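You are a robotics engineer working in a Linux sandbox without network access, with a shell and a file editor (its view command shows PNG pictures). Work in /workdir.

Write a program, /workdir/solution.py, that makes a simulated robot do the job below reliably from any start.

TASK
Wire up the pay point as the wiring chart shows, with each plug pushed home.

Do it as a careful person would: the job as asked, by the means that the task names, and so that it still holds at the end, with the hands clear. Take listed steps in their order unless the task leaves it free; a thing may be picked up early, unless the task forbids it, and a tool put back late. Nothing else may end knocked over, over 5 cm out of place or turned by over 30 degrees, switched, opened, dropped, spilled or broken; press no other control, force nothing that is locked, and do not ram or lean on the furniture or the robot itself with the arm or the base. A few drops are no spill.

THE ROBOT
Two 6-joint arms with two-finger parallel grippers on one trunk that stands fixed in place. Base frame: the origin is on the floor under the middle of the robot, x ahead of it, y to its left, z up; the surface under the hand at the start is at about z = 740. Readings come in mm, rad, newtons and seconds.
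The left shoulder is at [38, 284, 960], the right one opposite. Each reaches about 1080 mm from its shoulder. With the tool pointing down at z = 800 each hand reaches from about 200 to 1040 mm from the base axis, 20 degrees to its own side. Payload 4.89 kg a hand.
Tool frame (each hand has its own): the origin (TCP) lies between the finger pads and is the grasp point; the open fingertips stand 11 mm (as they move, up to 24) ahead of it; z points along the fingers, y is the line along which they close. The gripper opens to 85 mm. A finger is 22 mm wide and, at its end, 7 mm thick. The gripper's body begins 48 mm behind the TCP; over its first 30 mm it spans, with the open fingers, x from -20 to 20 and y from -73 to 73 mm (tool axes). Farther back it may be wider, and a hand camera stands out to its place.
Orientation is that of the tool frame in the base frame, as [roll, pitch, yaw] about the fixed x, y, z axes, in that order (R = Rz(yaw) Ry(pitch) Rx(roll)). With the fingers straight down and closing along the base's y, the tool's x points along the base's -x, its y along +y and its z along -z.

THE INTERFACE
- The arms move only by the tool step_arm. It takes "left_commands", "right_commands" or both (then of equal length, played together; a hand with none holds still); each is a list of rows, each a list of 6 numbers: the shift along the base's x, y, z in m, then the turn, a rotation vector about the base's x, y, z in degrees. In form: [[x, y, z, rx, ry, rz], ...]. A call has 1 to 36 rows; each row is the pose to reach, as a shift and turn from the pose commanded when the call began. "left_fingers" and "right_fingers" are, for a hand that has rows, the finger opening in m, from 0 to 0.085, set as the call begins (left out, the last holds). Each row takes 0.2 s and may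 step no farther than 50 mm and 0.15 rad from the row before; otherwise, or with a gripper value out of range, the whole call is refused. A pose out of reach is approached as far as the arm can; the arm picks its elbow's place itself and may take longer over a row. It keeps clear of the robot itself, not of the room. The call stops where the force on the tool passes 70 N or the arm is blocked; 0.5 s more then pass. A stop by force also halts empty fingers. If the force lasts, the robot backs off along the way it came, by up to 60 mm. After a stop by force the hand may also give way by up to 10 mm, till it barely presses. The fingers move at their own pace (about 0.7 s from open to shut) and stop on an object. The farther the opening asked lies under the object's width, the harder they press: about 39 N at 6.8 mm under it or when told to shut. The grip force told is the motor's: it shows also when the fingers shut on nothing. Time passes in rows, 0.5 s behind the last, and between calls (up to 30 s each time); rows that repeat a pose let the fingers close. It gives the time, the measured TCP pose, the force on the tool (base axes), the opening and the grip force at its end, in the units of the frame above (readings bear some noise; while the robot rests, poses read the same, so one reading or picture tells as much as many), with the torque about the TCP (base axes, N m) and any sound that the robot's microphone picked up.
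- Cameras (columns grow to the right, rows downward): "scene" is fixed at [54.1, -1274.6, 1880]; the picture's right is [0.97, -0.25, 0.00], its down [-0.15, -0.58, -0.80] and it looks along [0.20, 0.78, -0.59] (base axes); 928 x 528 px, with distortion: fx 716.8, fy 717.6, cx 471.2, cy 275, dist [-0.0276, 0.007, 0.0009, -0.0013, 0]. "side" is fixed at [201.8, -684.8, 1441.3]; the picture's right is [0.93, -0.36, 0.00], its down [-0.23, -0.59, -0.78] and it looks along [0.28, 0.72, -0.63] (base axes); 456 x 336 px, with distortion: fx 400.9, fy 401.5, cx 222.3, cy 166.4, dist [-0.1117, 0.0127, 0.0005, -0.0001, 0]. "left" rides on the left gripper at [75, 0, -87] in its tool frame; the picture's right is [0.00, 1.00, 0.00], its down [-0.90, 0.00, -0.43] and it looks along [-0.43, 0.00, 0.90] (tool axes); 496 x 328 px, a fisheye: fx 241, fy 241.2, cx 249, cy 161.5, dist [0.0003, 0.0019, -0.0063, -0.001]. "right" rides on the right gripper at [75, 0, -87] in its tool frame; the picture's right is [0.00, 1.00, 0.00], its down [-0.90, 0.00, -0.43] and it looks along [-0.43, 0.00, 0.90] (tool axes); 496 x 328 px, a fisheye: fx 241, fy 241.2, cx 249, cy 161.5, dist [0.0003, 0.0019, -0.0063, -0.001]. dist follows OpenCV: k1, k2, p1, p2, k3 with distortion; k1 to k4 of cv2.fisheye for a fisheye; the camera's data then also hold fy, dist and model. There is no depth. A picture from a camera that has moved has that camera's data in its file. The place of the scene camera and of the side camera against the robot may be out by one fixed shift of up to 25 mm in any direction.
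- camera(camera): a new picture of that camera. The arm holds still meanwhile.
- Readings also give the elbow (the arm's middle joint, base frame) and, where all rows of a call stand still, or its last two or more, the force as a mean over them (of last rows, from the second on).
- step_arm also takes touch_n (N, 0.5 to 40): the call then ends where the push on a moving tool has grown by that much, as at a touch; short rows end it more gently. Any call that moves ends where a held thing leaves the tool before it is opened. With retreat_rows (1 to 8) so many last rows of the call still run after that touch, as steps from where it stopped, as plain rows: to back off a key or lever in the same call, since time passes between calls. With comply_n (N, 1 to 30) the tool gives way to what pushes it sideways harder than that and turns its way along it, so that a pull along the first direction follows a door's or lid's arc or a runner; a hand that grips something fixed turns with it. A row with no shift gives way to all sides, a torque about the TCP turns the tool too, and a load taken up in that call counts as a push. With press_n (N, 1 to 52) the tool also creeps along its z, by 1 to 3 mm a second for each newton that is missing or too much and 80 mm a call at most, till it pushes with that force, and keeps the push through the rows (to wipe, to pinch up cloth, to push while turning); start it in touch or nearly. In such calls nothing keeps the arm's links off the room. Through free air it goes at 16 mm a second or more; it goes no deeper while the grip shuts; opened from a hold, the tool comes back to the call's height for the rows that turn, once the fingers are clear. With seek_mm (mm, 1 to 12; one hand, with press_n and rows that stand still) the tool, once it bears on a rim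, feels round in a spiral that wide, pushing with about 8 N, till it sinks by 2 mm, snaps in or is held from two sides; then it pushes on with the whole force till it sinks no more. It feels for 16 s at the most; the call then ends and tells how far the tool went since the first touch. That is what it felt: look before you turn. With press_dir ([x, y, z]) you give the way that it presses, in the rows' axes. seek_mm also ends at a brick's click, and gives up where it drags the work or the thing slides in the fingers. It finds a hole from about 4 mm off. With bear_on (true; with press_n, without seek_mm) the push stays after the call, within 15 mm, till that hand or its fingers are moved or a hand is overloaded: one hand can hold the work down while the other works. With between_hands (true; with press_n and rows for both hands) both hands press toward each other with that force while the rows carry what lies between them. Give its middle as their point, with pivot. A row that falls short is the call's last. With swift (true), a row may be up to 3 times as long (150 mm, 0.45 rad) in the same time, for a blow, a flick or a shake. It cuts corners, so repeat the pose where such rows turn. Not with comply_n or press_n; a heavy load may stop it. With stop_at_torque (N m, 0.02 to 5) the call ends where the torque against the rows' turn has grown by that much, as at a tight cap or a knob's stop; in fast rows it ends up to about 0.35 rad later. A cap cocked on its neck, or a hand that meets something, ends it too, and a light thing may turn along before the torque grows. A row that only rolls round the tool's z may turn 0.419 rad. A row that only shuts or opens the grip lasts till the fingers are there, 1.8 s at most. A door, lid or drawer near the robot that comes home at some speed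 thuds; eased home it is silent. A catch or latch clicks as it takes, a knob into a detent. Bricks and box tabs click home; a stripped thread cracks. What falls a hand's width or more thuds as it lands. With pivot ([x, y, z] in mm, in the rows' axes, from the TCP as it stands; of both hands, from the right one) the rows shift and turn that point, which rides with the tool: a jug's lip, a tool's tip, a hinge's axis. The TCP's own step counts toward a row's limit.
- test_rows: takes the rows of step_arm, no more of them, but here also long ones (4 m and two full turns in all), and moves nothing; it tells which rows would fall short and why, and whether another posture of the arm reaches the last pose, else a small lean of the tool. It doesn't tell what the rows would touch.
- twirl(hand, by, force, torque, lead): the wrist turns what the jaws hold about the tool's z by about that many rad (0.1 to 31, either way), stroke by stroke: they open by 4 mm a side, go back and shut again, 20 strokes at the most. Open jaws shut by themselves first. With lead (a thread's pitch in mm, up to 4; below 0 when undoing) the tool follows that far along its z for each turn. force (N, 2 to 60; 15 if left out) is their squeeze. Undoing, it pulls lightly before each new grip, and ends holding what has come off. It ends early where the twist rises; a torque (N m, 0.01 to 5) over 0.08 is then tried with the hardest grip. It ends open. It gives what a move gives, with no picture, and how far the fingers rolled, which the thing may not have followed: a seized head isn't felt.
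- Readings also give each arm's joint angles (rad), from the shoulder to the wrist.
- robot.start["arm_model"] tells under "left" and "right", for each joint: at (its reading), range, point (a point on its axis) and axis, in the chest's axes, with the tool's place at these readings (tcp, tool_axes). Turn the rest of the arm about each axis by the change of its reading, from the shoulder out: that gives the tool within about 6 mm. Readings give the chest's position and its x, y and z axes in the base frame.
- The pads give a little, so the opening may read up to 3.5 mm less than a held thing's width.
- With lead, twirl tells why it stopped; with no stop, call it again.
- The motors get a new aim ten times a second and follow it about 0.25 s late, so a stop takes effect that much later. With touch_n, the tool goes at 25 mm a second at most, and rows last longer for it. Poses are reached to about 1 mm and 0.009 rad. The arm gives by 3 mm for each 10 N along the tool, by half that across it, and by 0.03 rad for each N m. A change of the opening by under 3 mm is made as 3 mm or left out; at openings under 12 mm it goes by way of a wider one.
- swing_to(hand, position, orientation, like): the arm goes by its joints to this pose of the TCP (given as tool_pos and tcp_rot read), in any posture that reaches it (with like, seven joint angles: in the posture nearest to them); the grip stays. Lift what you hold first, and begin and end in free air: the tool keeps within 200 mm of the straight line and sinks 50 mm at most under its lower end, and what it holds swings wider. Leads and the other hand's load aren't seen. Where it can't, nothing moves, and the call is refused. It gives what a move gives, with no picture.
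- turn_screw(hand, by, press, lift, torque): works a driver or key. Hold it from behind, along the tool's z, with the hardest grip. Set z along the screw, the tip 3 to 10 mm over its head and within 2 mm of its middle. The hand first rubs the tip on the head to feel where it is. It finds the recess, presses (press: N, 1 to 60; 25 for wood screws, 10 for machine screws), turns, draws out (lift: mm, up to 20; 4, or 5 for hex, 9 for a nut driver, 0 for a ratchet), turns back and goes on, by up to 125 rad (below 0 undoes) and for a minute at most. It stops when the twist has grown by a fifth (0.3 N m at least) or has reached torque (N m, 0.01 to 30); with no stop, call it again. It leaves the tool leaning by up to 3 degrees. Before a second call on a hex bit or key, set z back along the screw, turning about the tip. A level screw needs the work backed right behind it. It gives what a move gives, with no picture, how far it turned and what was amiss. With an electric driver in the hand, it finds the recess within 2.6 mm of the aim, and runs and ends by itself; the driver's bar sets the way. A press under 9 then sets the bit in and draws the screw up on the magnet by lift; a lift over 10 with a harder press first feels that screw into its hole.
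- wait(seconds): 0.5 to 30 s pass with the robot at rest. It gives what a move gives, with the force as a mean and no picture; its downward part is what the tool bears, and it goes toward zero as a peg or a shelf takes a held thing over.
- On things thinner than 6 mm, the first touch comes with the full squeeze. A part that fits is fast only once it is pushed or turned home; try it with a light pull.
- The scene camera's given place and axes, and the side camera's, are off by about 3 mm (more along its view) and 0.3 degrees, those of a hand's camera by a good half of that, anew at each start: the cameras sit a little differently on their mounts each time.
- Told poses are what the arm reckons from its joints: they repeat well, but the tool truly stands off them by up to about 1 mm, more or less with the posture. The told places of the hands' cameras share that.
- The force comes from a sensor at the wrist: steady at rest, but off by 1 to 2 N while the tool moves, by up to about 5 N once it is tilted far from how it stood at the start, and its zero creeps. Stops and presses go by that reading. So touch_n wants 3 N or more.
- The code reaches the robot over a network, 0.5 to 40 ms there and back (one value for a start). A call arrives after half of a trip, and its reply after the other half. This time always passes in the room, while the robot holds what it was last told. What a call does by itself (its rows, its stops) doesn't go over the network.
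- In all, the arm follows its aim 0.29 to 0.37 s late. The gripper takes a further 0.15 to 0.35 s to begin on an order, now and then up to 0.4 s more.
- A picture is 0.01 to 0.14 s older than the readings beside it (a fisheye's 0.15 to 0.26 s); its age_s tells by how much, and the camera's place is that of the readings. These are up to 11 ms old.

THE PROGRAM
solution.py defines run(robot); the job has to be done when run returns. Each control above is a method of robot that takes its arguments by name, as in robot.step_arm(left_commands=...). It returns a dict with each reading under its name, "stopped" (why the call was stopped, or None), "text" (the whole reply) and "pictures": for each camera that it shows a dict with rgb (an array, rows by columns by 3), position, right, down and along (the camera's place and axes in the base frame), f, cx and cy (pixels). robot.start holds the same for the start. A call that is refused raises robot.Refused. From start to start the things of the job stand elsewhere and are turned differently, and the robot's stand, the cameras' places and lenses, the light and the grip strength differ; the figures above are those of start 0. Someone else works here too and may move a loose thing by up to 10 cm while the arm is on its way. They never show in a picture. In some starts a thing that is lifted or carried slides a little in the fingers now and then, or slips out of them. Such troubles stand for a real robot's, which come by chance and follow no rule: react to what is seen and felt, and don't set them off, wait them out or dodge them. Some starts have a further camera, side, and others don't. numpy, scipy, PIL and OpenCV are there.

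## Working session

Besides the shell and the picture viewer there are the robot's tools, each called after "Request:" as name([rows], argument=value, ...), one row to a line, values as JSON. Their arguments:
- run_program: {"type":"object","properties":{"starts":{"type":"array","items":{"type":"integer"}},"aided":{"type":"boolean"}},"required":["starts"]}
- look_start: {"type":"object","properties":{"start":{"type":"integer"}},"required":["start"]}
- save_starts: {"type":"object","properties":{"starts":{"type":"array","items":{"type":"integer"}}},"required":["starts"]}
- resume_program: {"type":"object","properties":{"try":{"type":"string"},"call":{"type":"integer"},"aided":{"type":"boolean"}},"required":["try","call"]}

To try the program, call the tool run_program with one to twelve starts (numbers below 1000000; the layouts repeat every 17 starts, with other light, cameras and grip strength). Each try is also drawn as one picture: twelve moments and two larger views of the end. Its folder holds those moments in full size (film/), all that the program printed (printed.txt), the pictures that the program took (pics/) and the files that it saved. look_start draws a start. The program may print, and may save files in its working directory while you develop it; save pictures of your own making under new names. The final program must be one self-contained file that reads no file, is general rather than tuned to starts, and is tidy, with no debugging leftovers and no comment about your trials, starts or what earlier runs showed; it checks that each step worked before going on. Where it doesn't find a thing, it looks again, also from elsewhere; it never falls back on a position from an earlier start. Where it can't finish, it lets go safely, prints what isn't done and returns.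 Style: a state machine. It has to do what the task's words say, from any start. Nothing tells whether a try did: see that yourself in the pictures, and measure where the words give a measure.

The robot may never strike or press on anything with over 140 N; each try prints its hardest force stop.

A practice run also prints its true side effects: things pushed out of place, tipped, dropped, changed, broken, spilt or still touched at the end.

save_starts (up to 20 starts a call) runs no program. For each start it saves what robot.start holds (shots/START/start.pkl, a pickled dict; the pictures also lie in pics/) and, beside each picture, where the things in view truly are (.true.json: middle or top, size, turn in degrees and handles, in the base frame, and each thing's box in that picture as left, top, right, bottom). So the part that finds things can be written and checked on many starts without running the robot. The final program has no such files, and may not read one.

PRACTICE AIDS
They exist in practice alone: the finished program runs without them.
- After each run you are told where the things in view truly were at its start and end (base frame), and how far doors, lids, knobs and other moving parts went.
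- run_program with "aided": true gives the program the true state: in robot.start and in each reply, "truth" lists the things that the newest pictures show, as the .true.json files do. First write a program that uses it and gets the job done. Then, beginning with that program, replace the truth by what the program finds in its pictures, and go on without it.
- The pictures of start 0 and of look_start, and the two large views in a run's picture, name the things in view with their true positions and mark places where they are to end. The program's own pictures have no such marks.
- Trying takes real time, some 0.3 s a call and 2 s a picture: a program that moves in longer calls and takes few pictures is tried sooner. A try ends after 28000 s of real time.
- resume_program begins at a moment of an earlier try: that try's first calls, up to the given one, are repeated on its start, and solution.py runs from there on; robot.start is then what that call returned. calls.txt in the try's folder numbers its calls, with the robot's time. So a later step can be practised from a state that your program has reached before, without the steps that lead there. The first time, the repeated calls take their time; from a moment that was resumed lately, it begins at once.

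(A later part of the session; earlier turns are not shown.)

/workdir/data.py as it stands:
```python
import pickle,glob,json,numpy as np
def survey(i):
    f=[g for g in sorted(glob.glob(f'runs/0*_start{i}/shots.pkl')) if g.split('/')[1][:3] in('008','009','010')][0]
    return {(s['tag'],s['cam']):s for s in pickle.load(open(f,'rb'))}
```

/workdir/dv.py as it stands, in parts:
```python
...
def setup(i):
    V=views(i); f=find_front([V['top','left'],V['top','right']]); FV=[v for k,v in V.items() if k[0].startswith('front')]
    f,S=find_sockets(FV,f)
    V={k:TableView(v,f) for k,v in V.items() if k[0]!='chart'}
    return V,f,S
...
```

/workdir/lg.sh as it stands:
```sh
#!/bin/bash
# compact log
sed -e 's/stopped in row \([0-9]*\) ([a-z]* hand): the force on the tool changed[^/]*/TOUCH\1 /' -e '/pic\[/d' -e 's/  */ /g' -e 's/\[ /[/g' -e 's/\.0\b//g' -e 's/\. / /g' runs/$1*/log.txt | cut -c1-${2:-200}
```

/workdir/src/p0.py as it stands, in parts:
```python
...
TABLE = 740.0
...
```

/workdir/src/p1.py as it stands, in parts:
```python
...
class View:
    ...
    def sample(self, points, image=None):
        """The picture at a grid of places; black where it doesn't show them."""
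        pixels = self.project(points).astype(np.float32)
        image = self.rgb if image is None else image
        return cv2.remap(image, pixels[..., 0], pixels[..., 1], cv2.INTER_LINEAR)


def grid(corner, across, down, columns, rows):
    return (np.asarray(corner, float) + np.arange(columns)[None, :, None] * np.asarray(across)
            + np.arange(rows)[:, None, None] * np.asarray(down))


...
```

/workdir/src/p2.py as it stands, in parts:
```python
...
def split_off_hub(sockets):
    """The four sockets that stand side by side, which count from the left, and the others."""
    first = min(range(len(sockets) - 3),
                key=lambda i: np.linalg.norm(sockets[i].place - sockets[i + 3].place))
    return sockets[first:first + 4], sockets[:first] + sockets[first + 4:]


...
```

```bash
cd /workdir && ./lg.sh 012 170 | tail -n +150
```

```text
 #140 t261 r4.5 r 13 [489.7 -22.2 771.2] [0.5 16.8 -0.1] F [-3 2 0.] w 13.6 ([479, -22, 776], -89, 104) TOUCH10 
 #141 t263 r3.2 r 5 [478.4 -22.3 770.4] [0.4 17.1 -0.1] F [0 0 -0.] w 13.6 ([468, -22, 776], -89, 104) 
 #142 t264 r3.4 r 6 [467.3 -21.9 775.3] [0 18.8 0.2] F [0 -0 -0.] w 13.6 ([457, -22, 780], -89, 106) 
PRINT Setback: the red plug did not go into hub socket 3
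== recover t264 real415 red 
== lay_down t264 real415 red 
 #143 t269 r12.4 r 13 [376 -21.9 780.4] [0.1 18.6 -0.3] F [0 0 -0.] w 13.1 ([365, -22, 785], -89, 106) 
 #144 t272 r7.4 r 11 [375.1 -21.7 745.2] [0 18.7 0.2] F [1 -0 1.] w 13.1 ([365, -22, 751], -89, 105) TOUCH11 
 #145 t274 r3.4 r 2 [375.1 -21.7 745.4] [0.1 18.8 0.2] F [0 -0 1.] w 25.9 ([365, -24, 747], -49, 90) 
 #146 t275 r2.2 r 6 [375 -21.9 824.7] [0 18.7 0.2] F [0 0 -1.] w 25.9 
== find t275 real440 
 #147 t278 r1.9 both 10 [334.9 170.5 1020.1] [-0.2 -0 -0 ] F [0 0 0.] w 85.1 
 loose [('r', [365, -22], 60, 1.36), ('r', [269, -112], 70, 1.06), ('y', [242, 47], -90, 1.24), ('y', [290, 53], -90, 1.08)]
== examine t278 real444 red 
 #150 t280 r1.8 l 8 [370.4 389.7 1079.6] [0.2 -0.1 0.2] F [-0 -0 0.] w 85.1 
 #152 t283 r1.7 r 8 [391 -63.2 825.3] [-0.3 0.1 -0.1] F [0 -1 1.] w 85.1 
 #154 t284 r1.2 r 4 [390.3 20 824.3] [0.2 -0.3 0.1] F [1 -0 1.] w 85.1 
 fit 2 red [364 -23.4 746.8] [59.4 -1.4 0.8] 0.90 err [0.5 0.3 -0.2] -0.6 tilt 90 z 747
 fit 2 red [364 -23.5 746.8] [59.4 -1.4 0.7] 0.88 err [0.5 0.3 -0.2] -0.6 tilt 90 z 747
 grips 108 [(30, [59, 12, 0], 0, True), (25, [59, 12, 0], 0.3, True)]
== grasp t284 real450 red 
 #157 t289 r3.1 r 14 [363.1 -24.5 787.7] [59.4 12.1 -0 ] F [1 -0 0.] w 29.6 
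 fit 1 red [363.9 -23.7 746.8] [59.6 -0.2 0.9] 0.89 err [0.2 0.3 -0.2] -0.4 tilt 90 z 747
 #159 t292 r2 r 10 [363.6 -24.2 749.6] [59.4 12.1 -0 ] F [1 0 1.] w 29.6 ([364, -24, 747], -30, 90) 
 #160 t294 r1.5 r 7 [364 -23.9 741.3] [59.4 12.1 -0 ] F [1 -0 1.] w 29.6 ([364, -24, 747], -30, 90) TOUCH7 
 #161 t295 r0.9 r 3 [363.3 -24.8 743.4] [59.4 12.2 -0 ] F [0 0 1.] w 29.6 ([364, -24, 747], -30, 90) 
 #162 t296 r1.9 r 2 [363.3 -24.9 743.3] [59.4 11.6 -0.1] F [0 -0 0.] w 13.6 ([364, -24, 747], -31, 90) 
== carry t296 real460 red hub socket 3
 #163 t304 r22.5 r 18 [451.8 -21.8 777.8] [0.2 13.5 -0 ] F [-1 -0 -0.] w 13.6 ([453, -22, 781], -89, 92) 
== insert t304 real483 red 
 #165 t306 r3.3 r 5 [466.2 -21.9 777.6] [0.3 13 0.2] F [-1 -0 0.] w 13.6 ([467, -22, 781], -89, 92) 
 #166 t308 r4.7 r 8 [476.6 -21.4 777.7] [-0.3 13 0.3] F [0 1 -0.] w 13.6 ([478, -21, 781], -90, 92) TOUCH8 
 #167 t311 r7.2 r 13 [488.4 -21.9 776.3] [0 11.1 -0.4] F [-33 -3 2.] w 13.6 ([485, -22, 782], -90, 90) heard: snap
== release t311 real499 red 
 #168 t313 r2.2 r 2 [489.2 -22.3 776.5] [-0 11.1 -0.5] F [-0 0 -0.] w 24 ([485, -22, 782], -90, 90) 
 #169 t314 r1.3 r 5 [491.7 -21.5 827.1] [0 12.9 -0.3] F [-0 -0 0.] w 24 
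PRINT Setback: the right hand did not get where it was sent
== recover t314 real503 red 
 #170 t315 r0.7 r 1 [491.8 -21.5 827.1] [0 13 -0.3] F [-0 0 0.] w 24 
== find t315 real503 
 #171 t318 r2.1 both 11 [335.1 170.4 1020 ] [0.2 0 0.2] F [1 1 0.] w 85.1 
 loose [('r', [269, -112], 70, 1.07), ('y', [242, 49], -90, 1.24), ('y', [290, 53], -90, 1.07)]
== examine t318 real507 red 
 #174 t321 r1.8 r 8 [370.7 -390.1 1080 ] [-0.2 -0 0.1] F [0 0 -0.] w 85.1 
 #176 t323 r1.8 l 10 [294.4 -69.9 825.3] [-0.2 0.1 -0.2] F [0 0 0.] w 85.1 
 #178 t325 r1.1 l 4 [294.1 -153.9 824.9] [0.3 0.1 -0 ] F [0 0 0.] w 85.1 
 fit 2 red [270 -113.4 746.2] [68.9 -2.3 2.4] 0.81 err [0.9 -0.7 -0.8] -1.1 tilt 90 z 747
 fit 2 red [269.8 -113.6 746.5] [69.4 -0.9 2.6] 0.78 err [0.7 -0.6 -0.5] -0.6 tilt 90 z 747
 grips 0 []
== find t325 real513 
 #180 t328 r2.5 both 14 [335.9 170.5 1020.5] [-0.3 -0.1 0.1] F [0 0 0.] w 85.1 
 loose [('r', [271, -110], 70, 1.07), ('y', [242, 49], -90, 1.26), ('y', [290, 52], -90, 1.09)]
== examine t328 real517 yellow 
 #183 t331 r1.8 l 8 [369.7 390 1079.1] [0.2 0.2 0 ] F [-0 -0 -0.] w 85.1 
 #185 t333 r1.8 r 9 [315.4 9.8 825.2] [0.3 0 0.1] F [1 -0 -0.] w 85.1 
 #187 t335 r1.1 r 4 [315.1 93.9 825.1] [0.3 -0.1 -0.2] F [1 -0 -0.] w 85.1 
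 fit 2 yellow [289.9 54.3 745.8] [-88.3 0.6 -1.2] 0.81 err [-0.3 -0.1 -1.2] -0.3 tilt 90 z 747
 fit 2 yellow [289.9 54.5 745.9] [-88.4 0.9 -1 ] 0.79 err [-0.5 -0.1 -1.1] -0.4 tilt 90 z 747
 grips 72 [(25, [-88, 12, 0], 1.3, True), (21, [-88, 12, 0], 1.4, True)]
== grasp t335 real524 yellow 
 #190 t340 r3.3 r 17 [290.6 55.4 787.6] [-88.7 12.1 -0 ] F [-0 0 0.] w 24.8 
 fit 1 yellow [290 52.9 745.8] [-88.9 0.9 -1.2] 0.71 err [1.1 -0 -1.2] -0.9 tilt 90 z 747
 #192 t343 r5.5 r 10 [289.7 55.9 749 ] [-88.2 12.2 0 ] F [0 0 -1.] w 24.8 ([290, 54, 747], -178, 90) 
 #193 t345 r5.1 r 7 [289.8 55.5 741.3] [-88.3 11.8 0.2] F [0 -1 0.] w 24.8 ([290, 54, 747], -178, 90) TOUCH7 
 #194 t346 r3.3 r 3 [289.6 55.6 743.6] [-88.7 12.2 -0.1] F [1 -0 -0.] w 24.8 ([290, 54, 747], -178, 90) 
 #195 t348 r4.1 r 2 [289.5 55.5 743.6] [-88.7 12.2 -0.1] F [1 0 -0.] w 13.6 ([290, 54, 747], -179, 90) 
== carry t348 real547 yellow hub socket 4
 #196 t360 r46.7 r 22 [452.7 -66.5 779.4] [0.2 11.2 -0.1] F [-0 0 -1.] w 13.6 ([454, -66, 783], -90, 89) 
== insert t360 real593 yellow 
 #198 t362 r4.4 r 5 [466.6 -66 779.3] [0.2 11.2 -0.1] F [-0 -0 -0.] w 13.6 ([468, -66, 783], -90, 89) 
 #199 t364 r6.7 r 8 [476.9 -66 778.8] [0.2 11.3 -0.1] F [2 0 -1.] w 13.6 ([478, -66, 782], -90, 89) TOUCH8 
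 #200 t367 r8.4 r 13 [489.3 -66 776.5] [-0 9.4 0.3] F [-32 2 1.] w 13.6 ([485, -66, 782], -90, 90) heard: snap
== release t367 real614 yellow 
 #201 t369 r2.6 r 2 [489.4 -66.1 776.3] [0.1 9.3 0.2] F [-2 -0 -0.] w 24 ([485, -66, 782], -90, 90) 
 #202 t371 r1.3 r 5 [493.7 -66.2 828.1] [-0.4 11.3 0.3] F [0 0 -0.] w 24 
PRINT Setback: the right hand did not get where it was sent
== recover t371 real618 yellow 
 #203 t372 r0.6 r 1 [493.8 -66.3 827.9] [-0.5 11.4 0.2] F [0 1 -1.] w 24 
== find t372 real618 
 #204 t374 r2 both 11 [335.2 170.2 1020.1] [0.2 0.3 0.1] F [-0 1 0.] w 85.1 
 loose [('r', [271, -110], 70, 1.07), ('y', [206, -4], -90, 1.22)]
== examine t374 real622 red 
 #207 t377 r1.8 r 8 [369.7 -389.9 1079.4] [0.1 -0 0 ] F [0 1 -0.] w 85.1 
 #209 t380 r1.9 l 10 [295.6 -68.5 824.9] [-0.2 -0.4 -0.1] F [-0 0 0.] w 85.1 
 #211 t381 r1.1 l 4 [296.7 -152.4 824.9] [-0.1 0.2 0.1] F [0 1 -0.] w 85.1 
 fit 2 red [269.9 -113.2 746 ] [69 -2.2 2.9] 0.81 err [1.1 -0.6 -1 ] -1 tilt 90 z 747
 fit 2 red [269.8 -113.3 746.2] [69.2 -1.5 2.9] 0.78 err [0.9 -0.5 -0.8] -0.8 tilt 90 z 747
 grips 0 []
== find t381 real628 
 #213 t385 r2.8 both 14 [335 170.4 1020.2] [-0.1 0.2 0 ] F [0 0 -0.] w 85.1 
 loose [('r', [269, -112], 70, 1.06), ('y', [205, -4], -90, 1.25)]
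== examine t385 real632 yellow 
 #216 t387 r2 l 8 [369.8 390.5 1079.9] [0.4 -0.2 0 ] F [0 -0 -0.] w 85.1 
 #218 t390 r1.9 r 9 [229.8 -46.4 825 ] [0.1 -0 0 ] F [0 -0 -0.] w 85.1 
 #220 t391 r1.2 r 5 [229.9 38.8 825.4] [0.1 -0 0 ] F [0 -0 -0.] w 85.1 
 fit 2 yellow [205.1 -1.2 748.7] [-83.2 -2.9 -0.6] 0.86 err [-1.9 -0.7 1.7] 0.8 tilt 90 z 747
 fit 2 yellow [205.1 -1.2 748.7] [-83.2 -2.9 -0.6] 0.84 err [-1.9 -0.7 1.7] 0.8 tilt 90 z 747
 grips 108 [(30, [-83, 12, 0], 0, True), (25, [-83, 12, 0], 0.3, True)]
 test: right hand would fall short: row 14, 15, 16 (row 14: the arm would meet the robot's body; short by 4 mm and 0 rad; another posture of the arm reaches the last pose
 test: right hand would fall short: row 15 (row 15: the arm would meet the robot's body; short by 48 mm and 0 rad; no clear posture reaches the last pose from here)
 test: right hand would fall short: row 16 (row 16: the arm would meet the robot's body; short by 48 mm and 0 rad; no clear posture reaches the last pose from here)
 test: right hand would fall short: row 15, 16 (row 15: the arm would meet the robot's body; short by 4 mm and 0 rad; no clear posture reaches the last pose from here)
 #226 t396 r2.8 r 15 [370.6 -390.4 1080 ] [0.1 -0 0 ] F [1 0 -1.] w 85.1 
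 #228 t399 r2.6 l 13 [230 37.9 825.5] [-0.1 -0.1 -0.2] F [0 0 0.] w 85.1 
 #230 t400 r1.1 l 4 [230 -45.1 824.4] [-0.1 -0.1 -0.2] F [0 1 -0.] w 85.1 
 fit 2 yellow [205.6 -1.3 748.5] [-82.7 -2.3 1.1] 0.86 err [-1.7 -0.2 1.5] 1.3 tilt 90 z 747
 fit 2 yellow [205.6 -1.3 748.5] [-82.7 -2.2 1.1] 0.85 err [-1.8 -0.2 1.5] 1.3 tilt 90 z 747
 grips 108 [(30, [-83, 12, 0], 0, True), (25, [-83, 12, 0], 0.3, True)]
 test: left hand would fall short: row 15, 16, 30, 31 (row 15: the arm would meet the robot's body; short by 47 mm and 0 rad; no clear posture reaches the last pose from 
 test: left hand would fall short: row 15 (row 15: the arm would meet the robot's body; short by 48 mm and 0 rad; no clear posture reaches the last pose from here)
 test: left hand would fall short: row 16 (row 16: the arm would meet the robot's body; short by 48 mm and 0 rad; no clear posture reaches the last pose from here)
 test: left hand would fall short: row 17 (row 17: the arm would meet the robot's body; short by 47 mm and 0 rad; no clear posture reaches the last pose from here)
== find t400 real650 
 #236 t404 r2.3 both 12 [335.3 170.1 1020.2] [-0.1 0.2 0.1] F [-0 0 -0.] w 85.1 
PRINT Setback: no plug can be taken
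== recover t404 real653 yellow 
 #239 t405 r0.8 l 1 [335.4 170 1020.1] [-0.1 0.2 0.1] F [-0 -0 0.] w 85.1 
== find t405 real654 
 #240 t406 r0.9 both 3 [335.3 170 1020.1] [-0.1 0.2 0.1] F [-0 -0 -0.] w 85.1 
PRINT Setback: no plug can be taken
== recover t406 real656 yellow 
 #243 t407 r0.9 l 1 [335.4 170 1020.1] [-0.1 0.2 0.1] F [-0 -0 0.] w 85.1 
== find t407 real657 
 #244 t409 r0.9 both 3 [335.2 170.2 1020.1] [0.4 -0.3 0.4] F [-0 -0 -0.] w 85.1 
PRINT Setback: no plug can be taken
== recover t409 real659 yellow 
 #247 t410 r0.8 l 1 [335.2 170.2 1020.1] [0.4 -0.3 0.4] F [-0 0 -0.] w 85.1 
== find t410 real660 
 #248 t411 r1 both 3 [335.3 170 1020.2] [-0.1 -0.1 -0.3] F [0 -0 -0.] w 85.1 
PRINT Setback: no plug can be taken
== recover t411 real662 yellow 
 #251 t412 r0.8 l 1 [335.3 170 1020.1] [-0.1 -0.1 -0.3] F [0 0 -0.] w 85.1 
== find t412 real663 
 #252 t413 r0.9 both 3 [335.7 170.8 1020.3] [-0.1 0.2 0.1] F [-0 0 0.] w 85.1 
PRINT Setback: no plug can be taken
== recover t413 real665 yellow 
 #255 t414 r0.8 l 1 [335.7 170.8 1020.3] [-0.1 0.2 0.1] F [-0 0 0.] w 85.1 
== find t414 real666 
 #256 t415 r0.9 both 3 [335.2 170 1019.3] [-0.1 0.2 0.1] F [0 0 0.] w 85.1 
PRINT Setback: no plug can be taken
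== recover t415 real668 yellow 
 #259 t416 r0.8 l 1 [335.2 170 1019.4] [-0.1 0.2 0.1] F [-0 0 0.] w 85.1 
== find t416 real669 
 #260 t418 r0.9 both 3 [335.2 169.8 1020 ] [-0.1 -0.1 -0.3] F [0 0 0.] w 85.1 
PRINT Setback: no plug can be taken
== give_up t418 real671 yellow 
PRINT Not done: ['the device for hub socket 3', 'the device for hub socket 4']
END t 417.7 real 671.3159818649292
```

View /workdir/runs/012_start2/film.png

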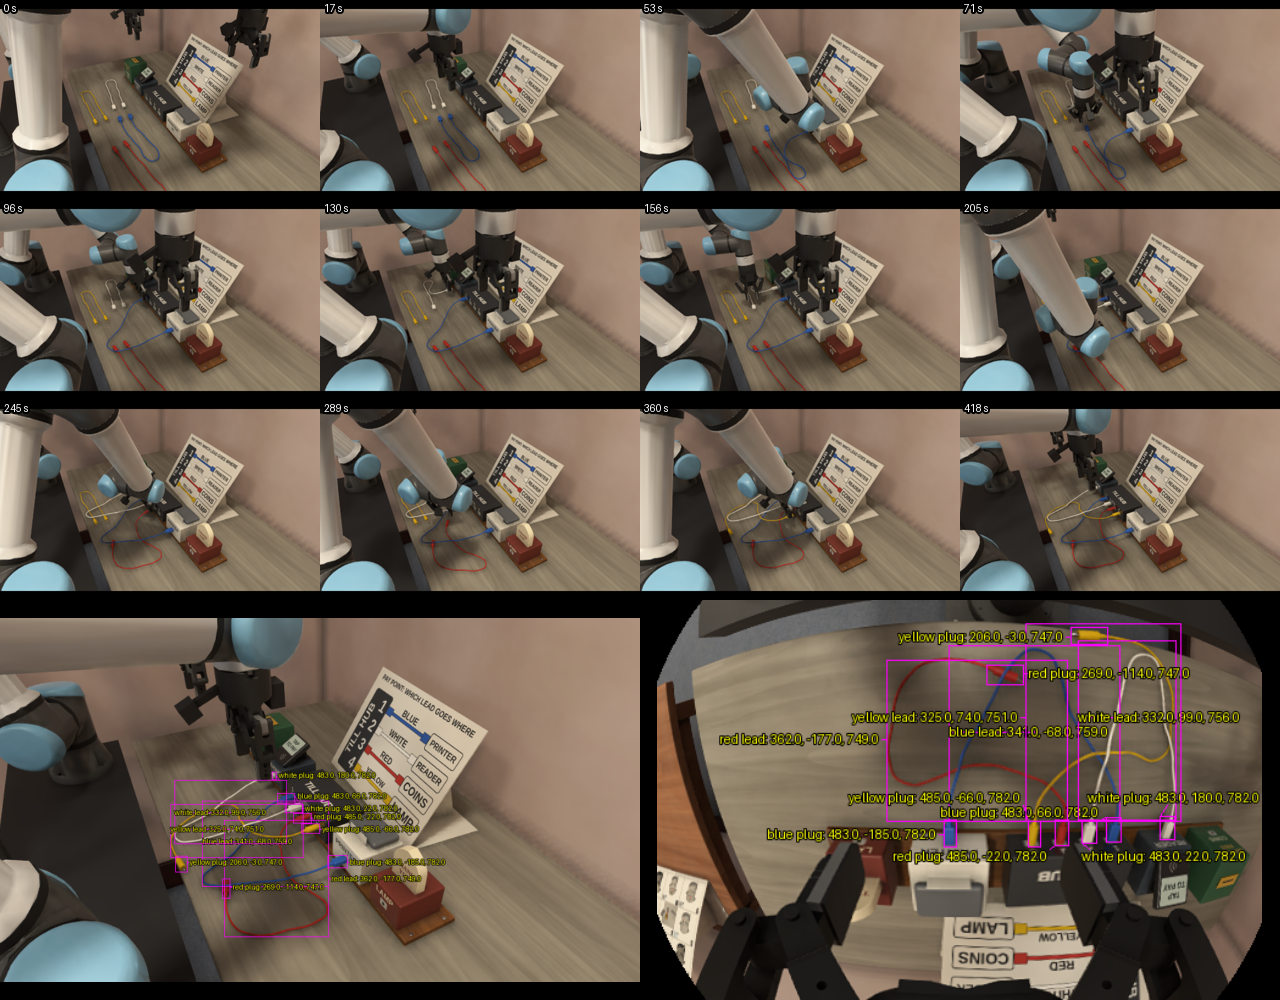

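```bash
cd /workdir && cat mont.py && cat > t3.py <<'E'
from dv import *
ims=[]
for i in range(17):
    V,f,S=setup(i); hub,_=split_off_hub(S); mid=np.mean([s.place for s in hub],0)
    P=grid([f.point[0]+40,mid[1]+560,TABLE+4],-Y*1.75,-X*1.75,640,230)
    a=V['top','left'].sample(P); b=V['top','right'].sample(P)
    im=np.where((P[...,1]>0)[...,None],a,b)[...,::-1].copy()
    for s in S:
        u=(int((mid[1]+560-s.place[1])/1.75),int(40/1.75)); cv2.circle(im,u,3,(0,255,0),-1)
    cv2.putText(im,'%d face%d y0=%d'%(i,f.point[0],mid[1]),(5,20),0,.6,(0,255,255),2); ims.append(im)
ims.append(ims[0]*0)
for k,part in enumerate((ims[:10],ims[10:])):
    cv2.imwrite(f'v/lay{k}.png',np.vstack([np.hstack(part[j:j+2]) for j in range(0,len(part),2)]))
E
python t3.py
```

```text
import sys,cv2,numpy as np,pickle
def mont(ims,out,cols=3,scale=1.0,labels=None):
    h=max(i.shape[0] for i in ims); w=max(i.shape[1] for i in ims)
    L=[]
    for k,i in enumerate(ims):
        o=np.zeros((h,w,3),np.uint8); o[:i.shape[0],:i.shape[1]]=i if i.ndim==3 else i[...,None]
        if scale!=1: o=cv2.resize(o,None,fx=scale,fy=scale,interpolation=cv2.INTER_CUBIC if scale>1 else cv2.INTER_AREA)
        if labels: cv2.putText(o,str(labels[k]),(4,16),0,0.5,(0,255,255),1)
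        L.append(o)
    while len(L)%cols: L.append(L[0]*0)
    cv2.imwrite(out,np.vstack([np.hstack(L[r:r+cols]) for r in range(0,len(L),cols)]))
```

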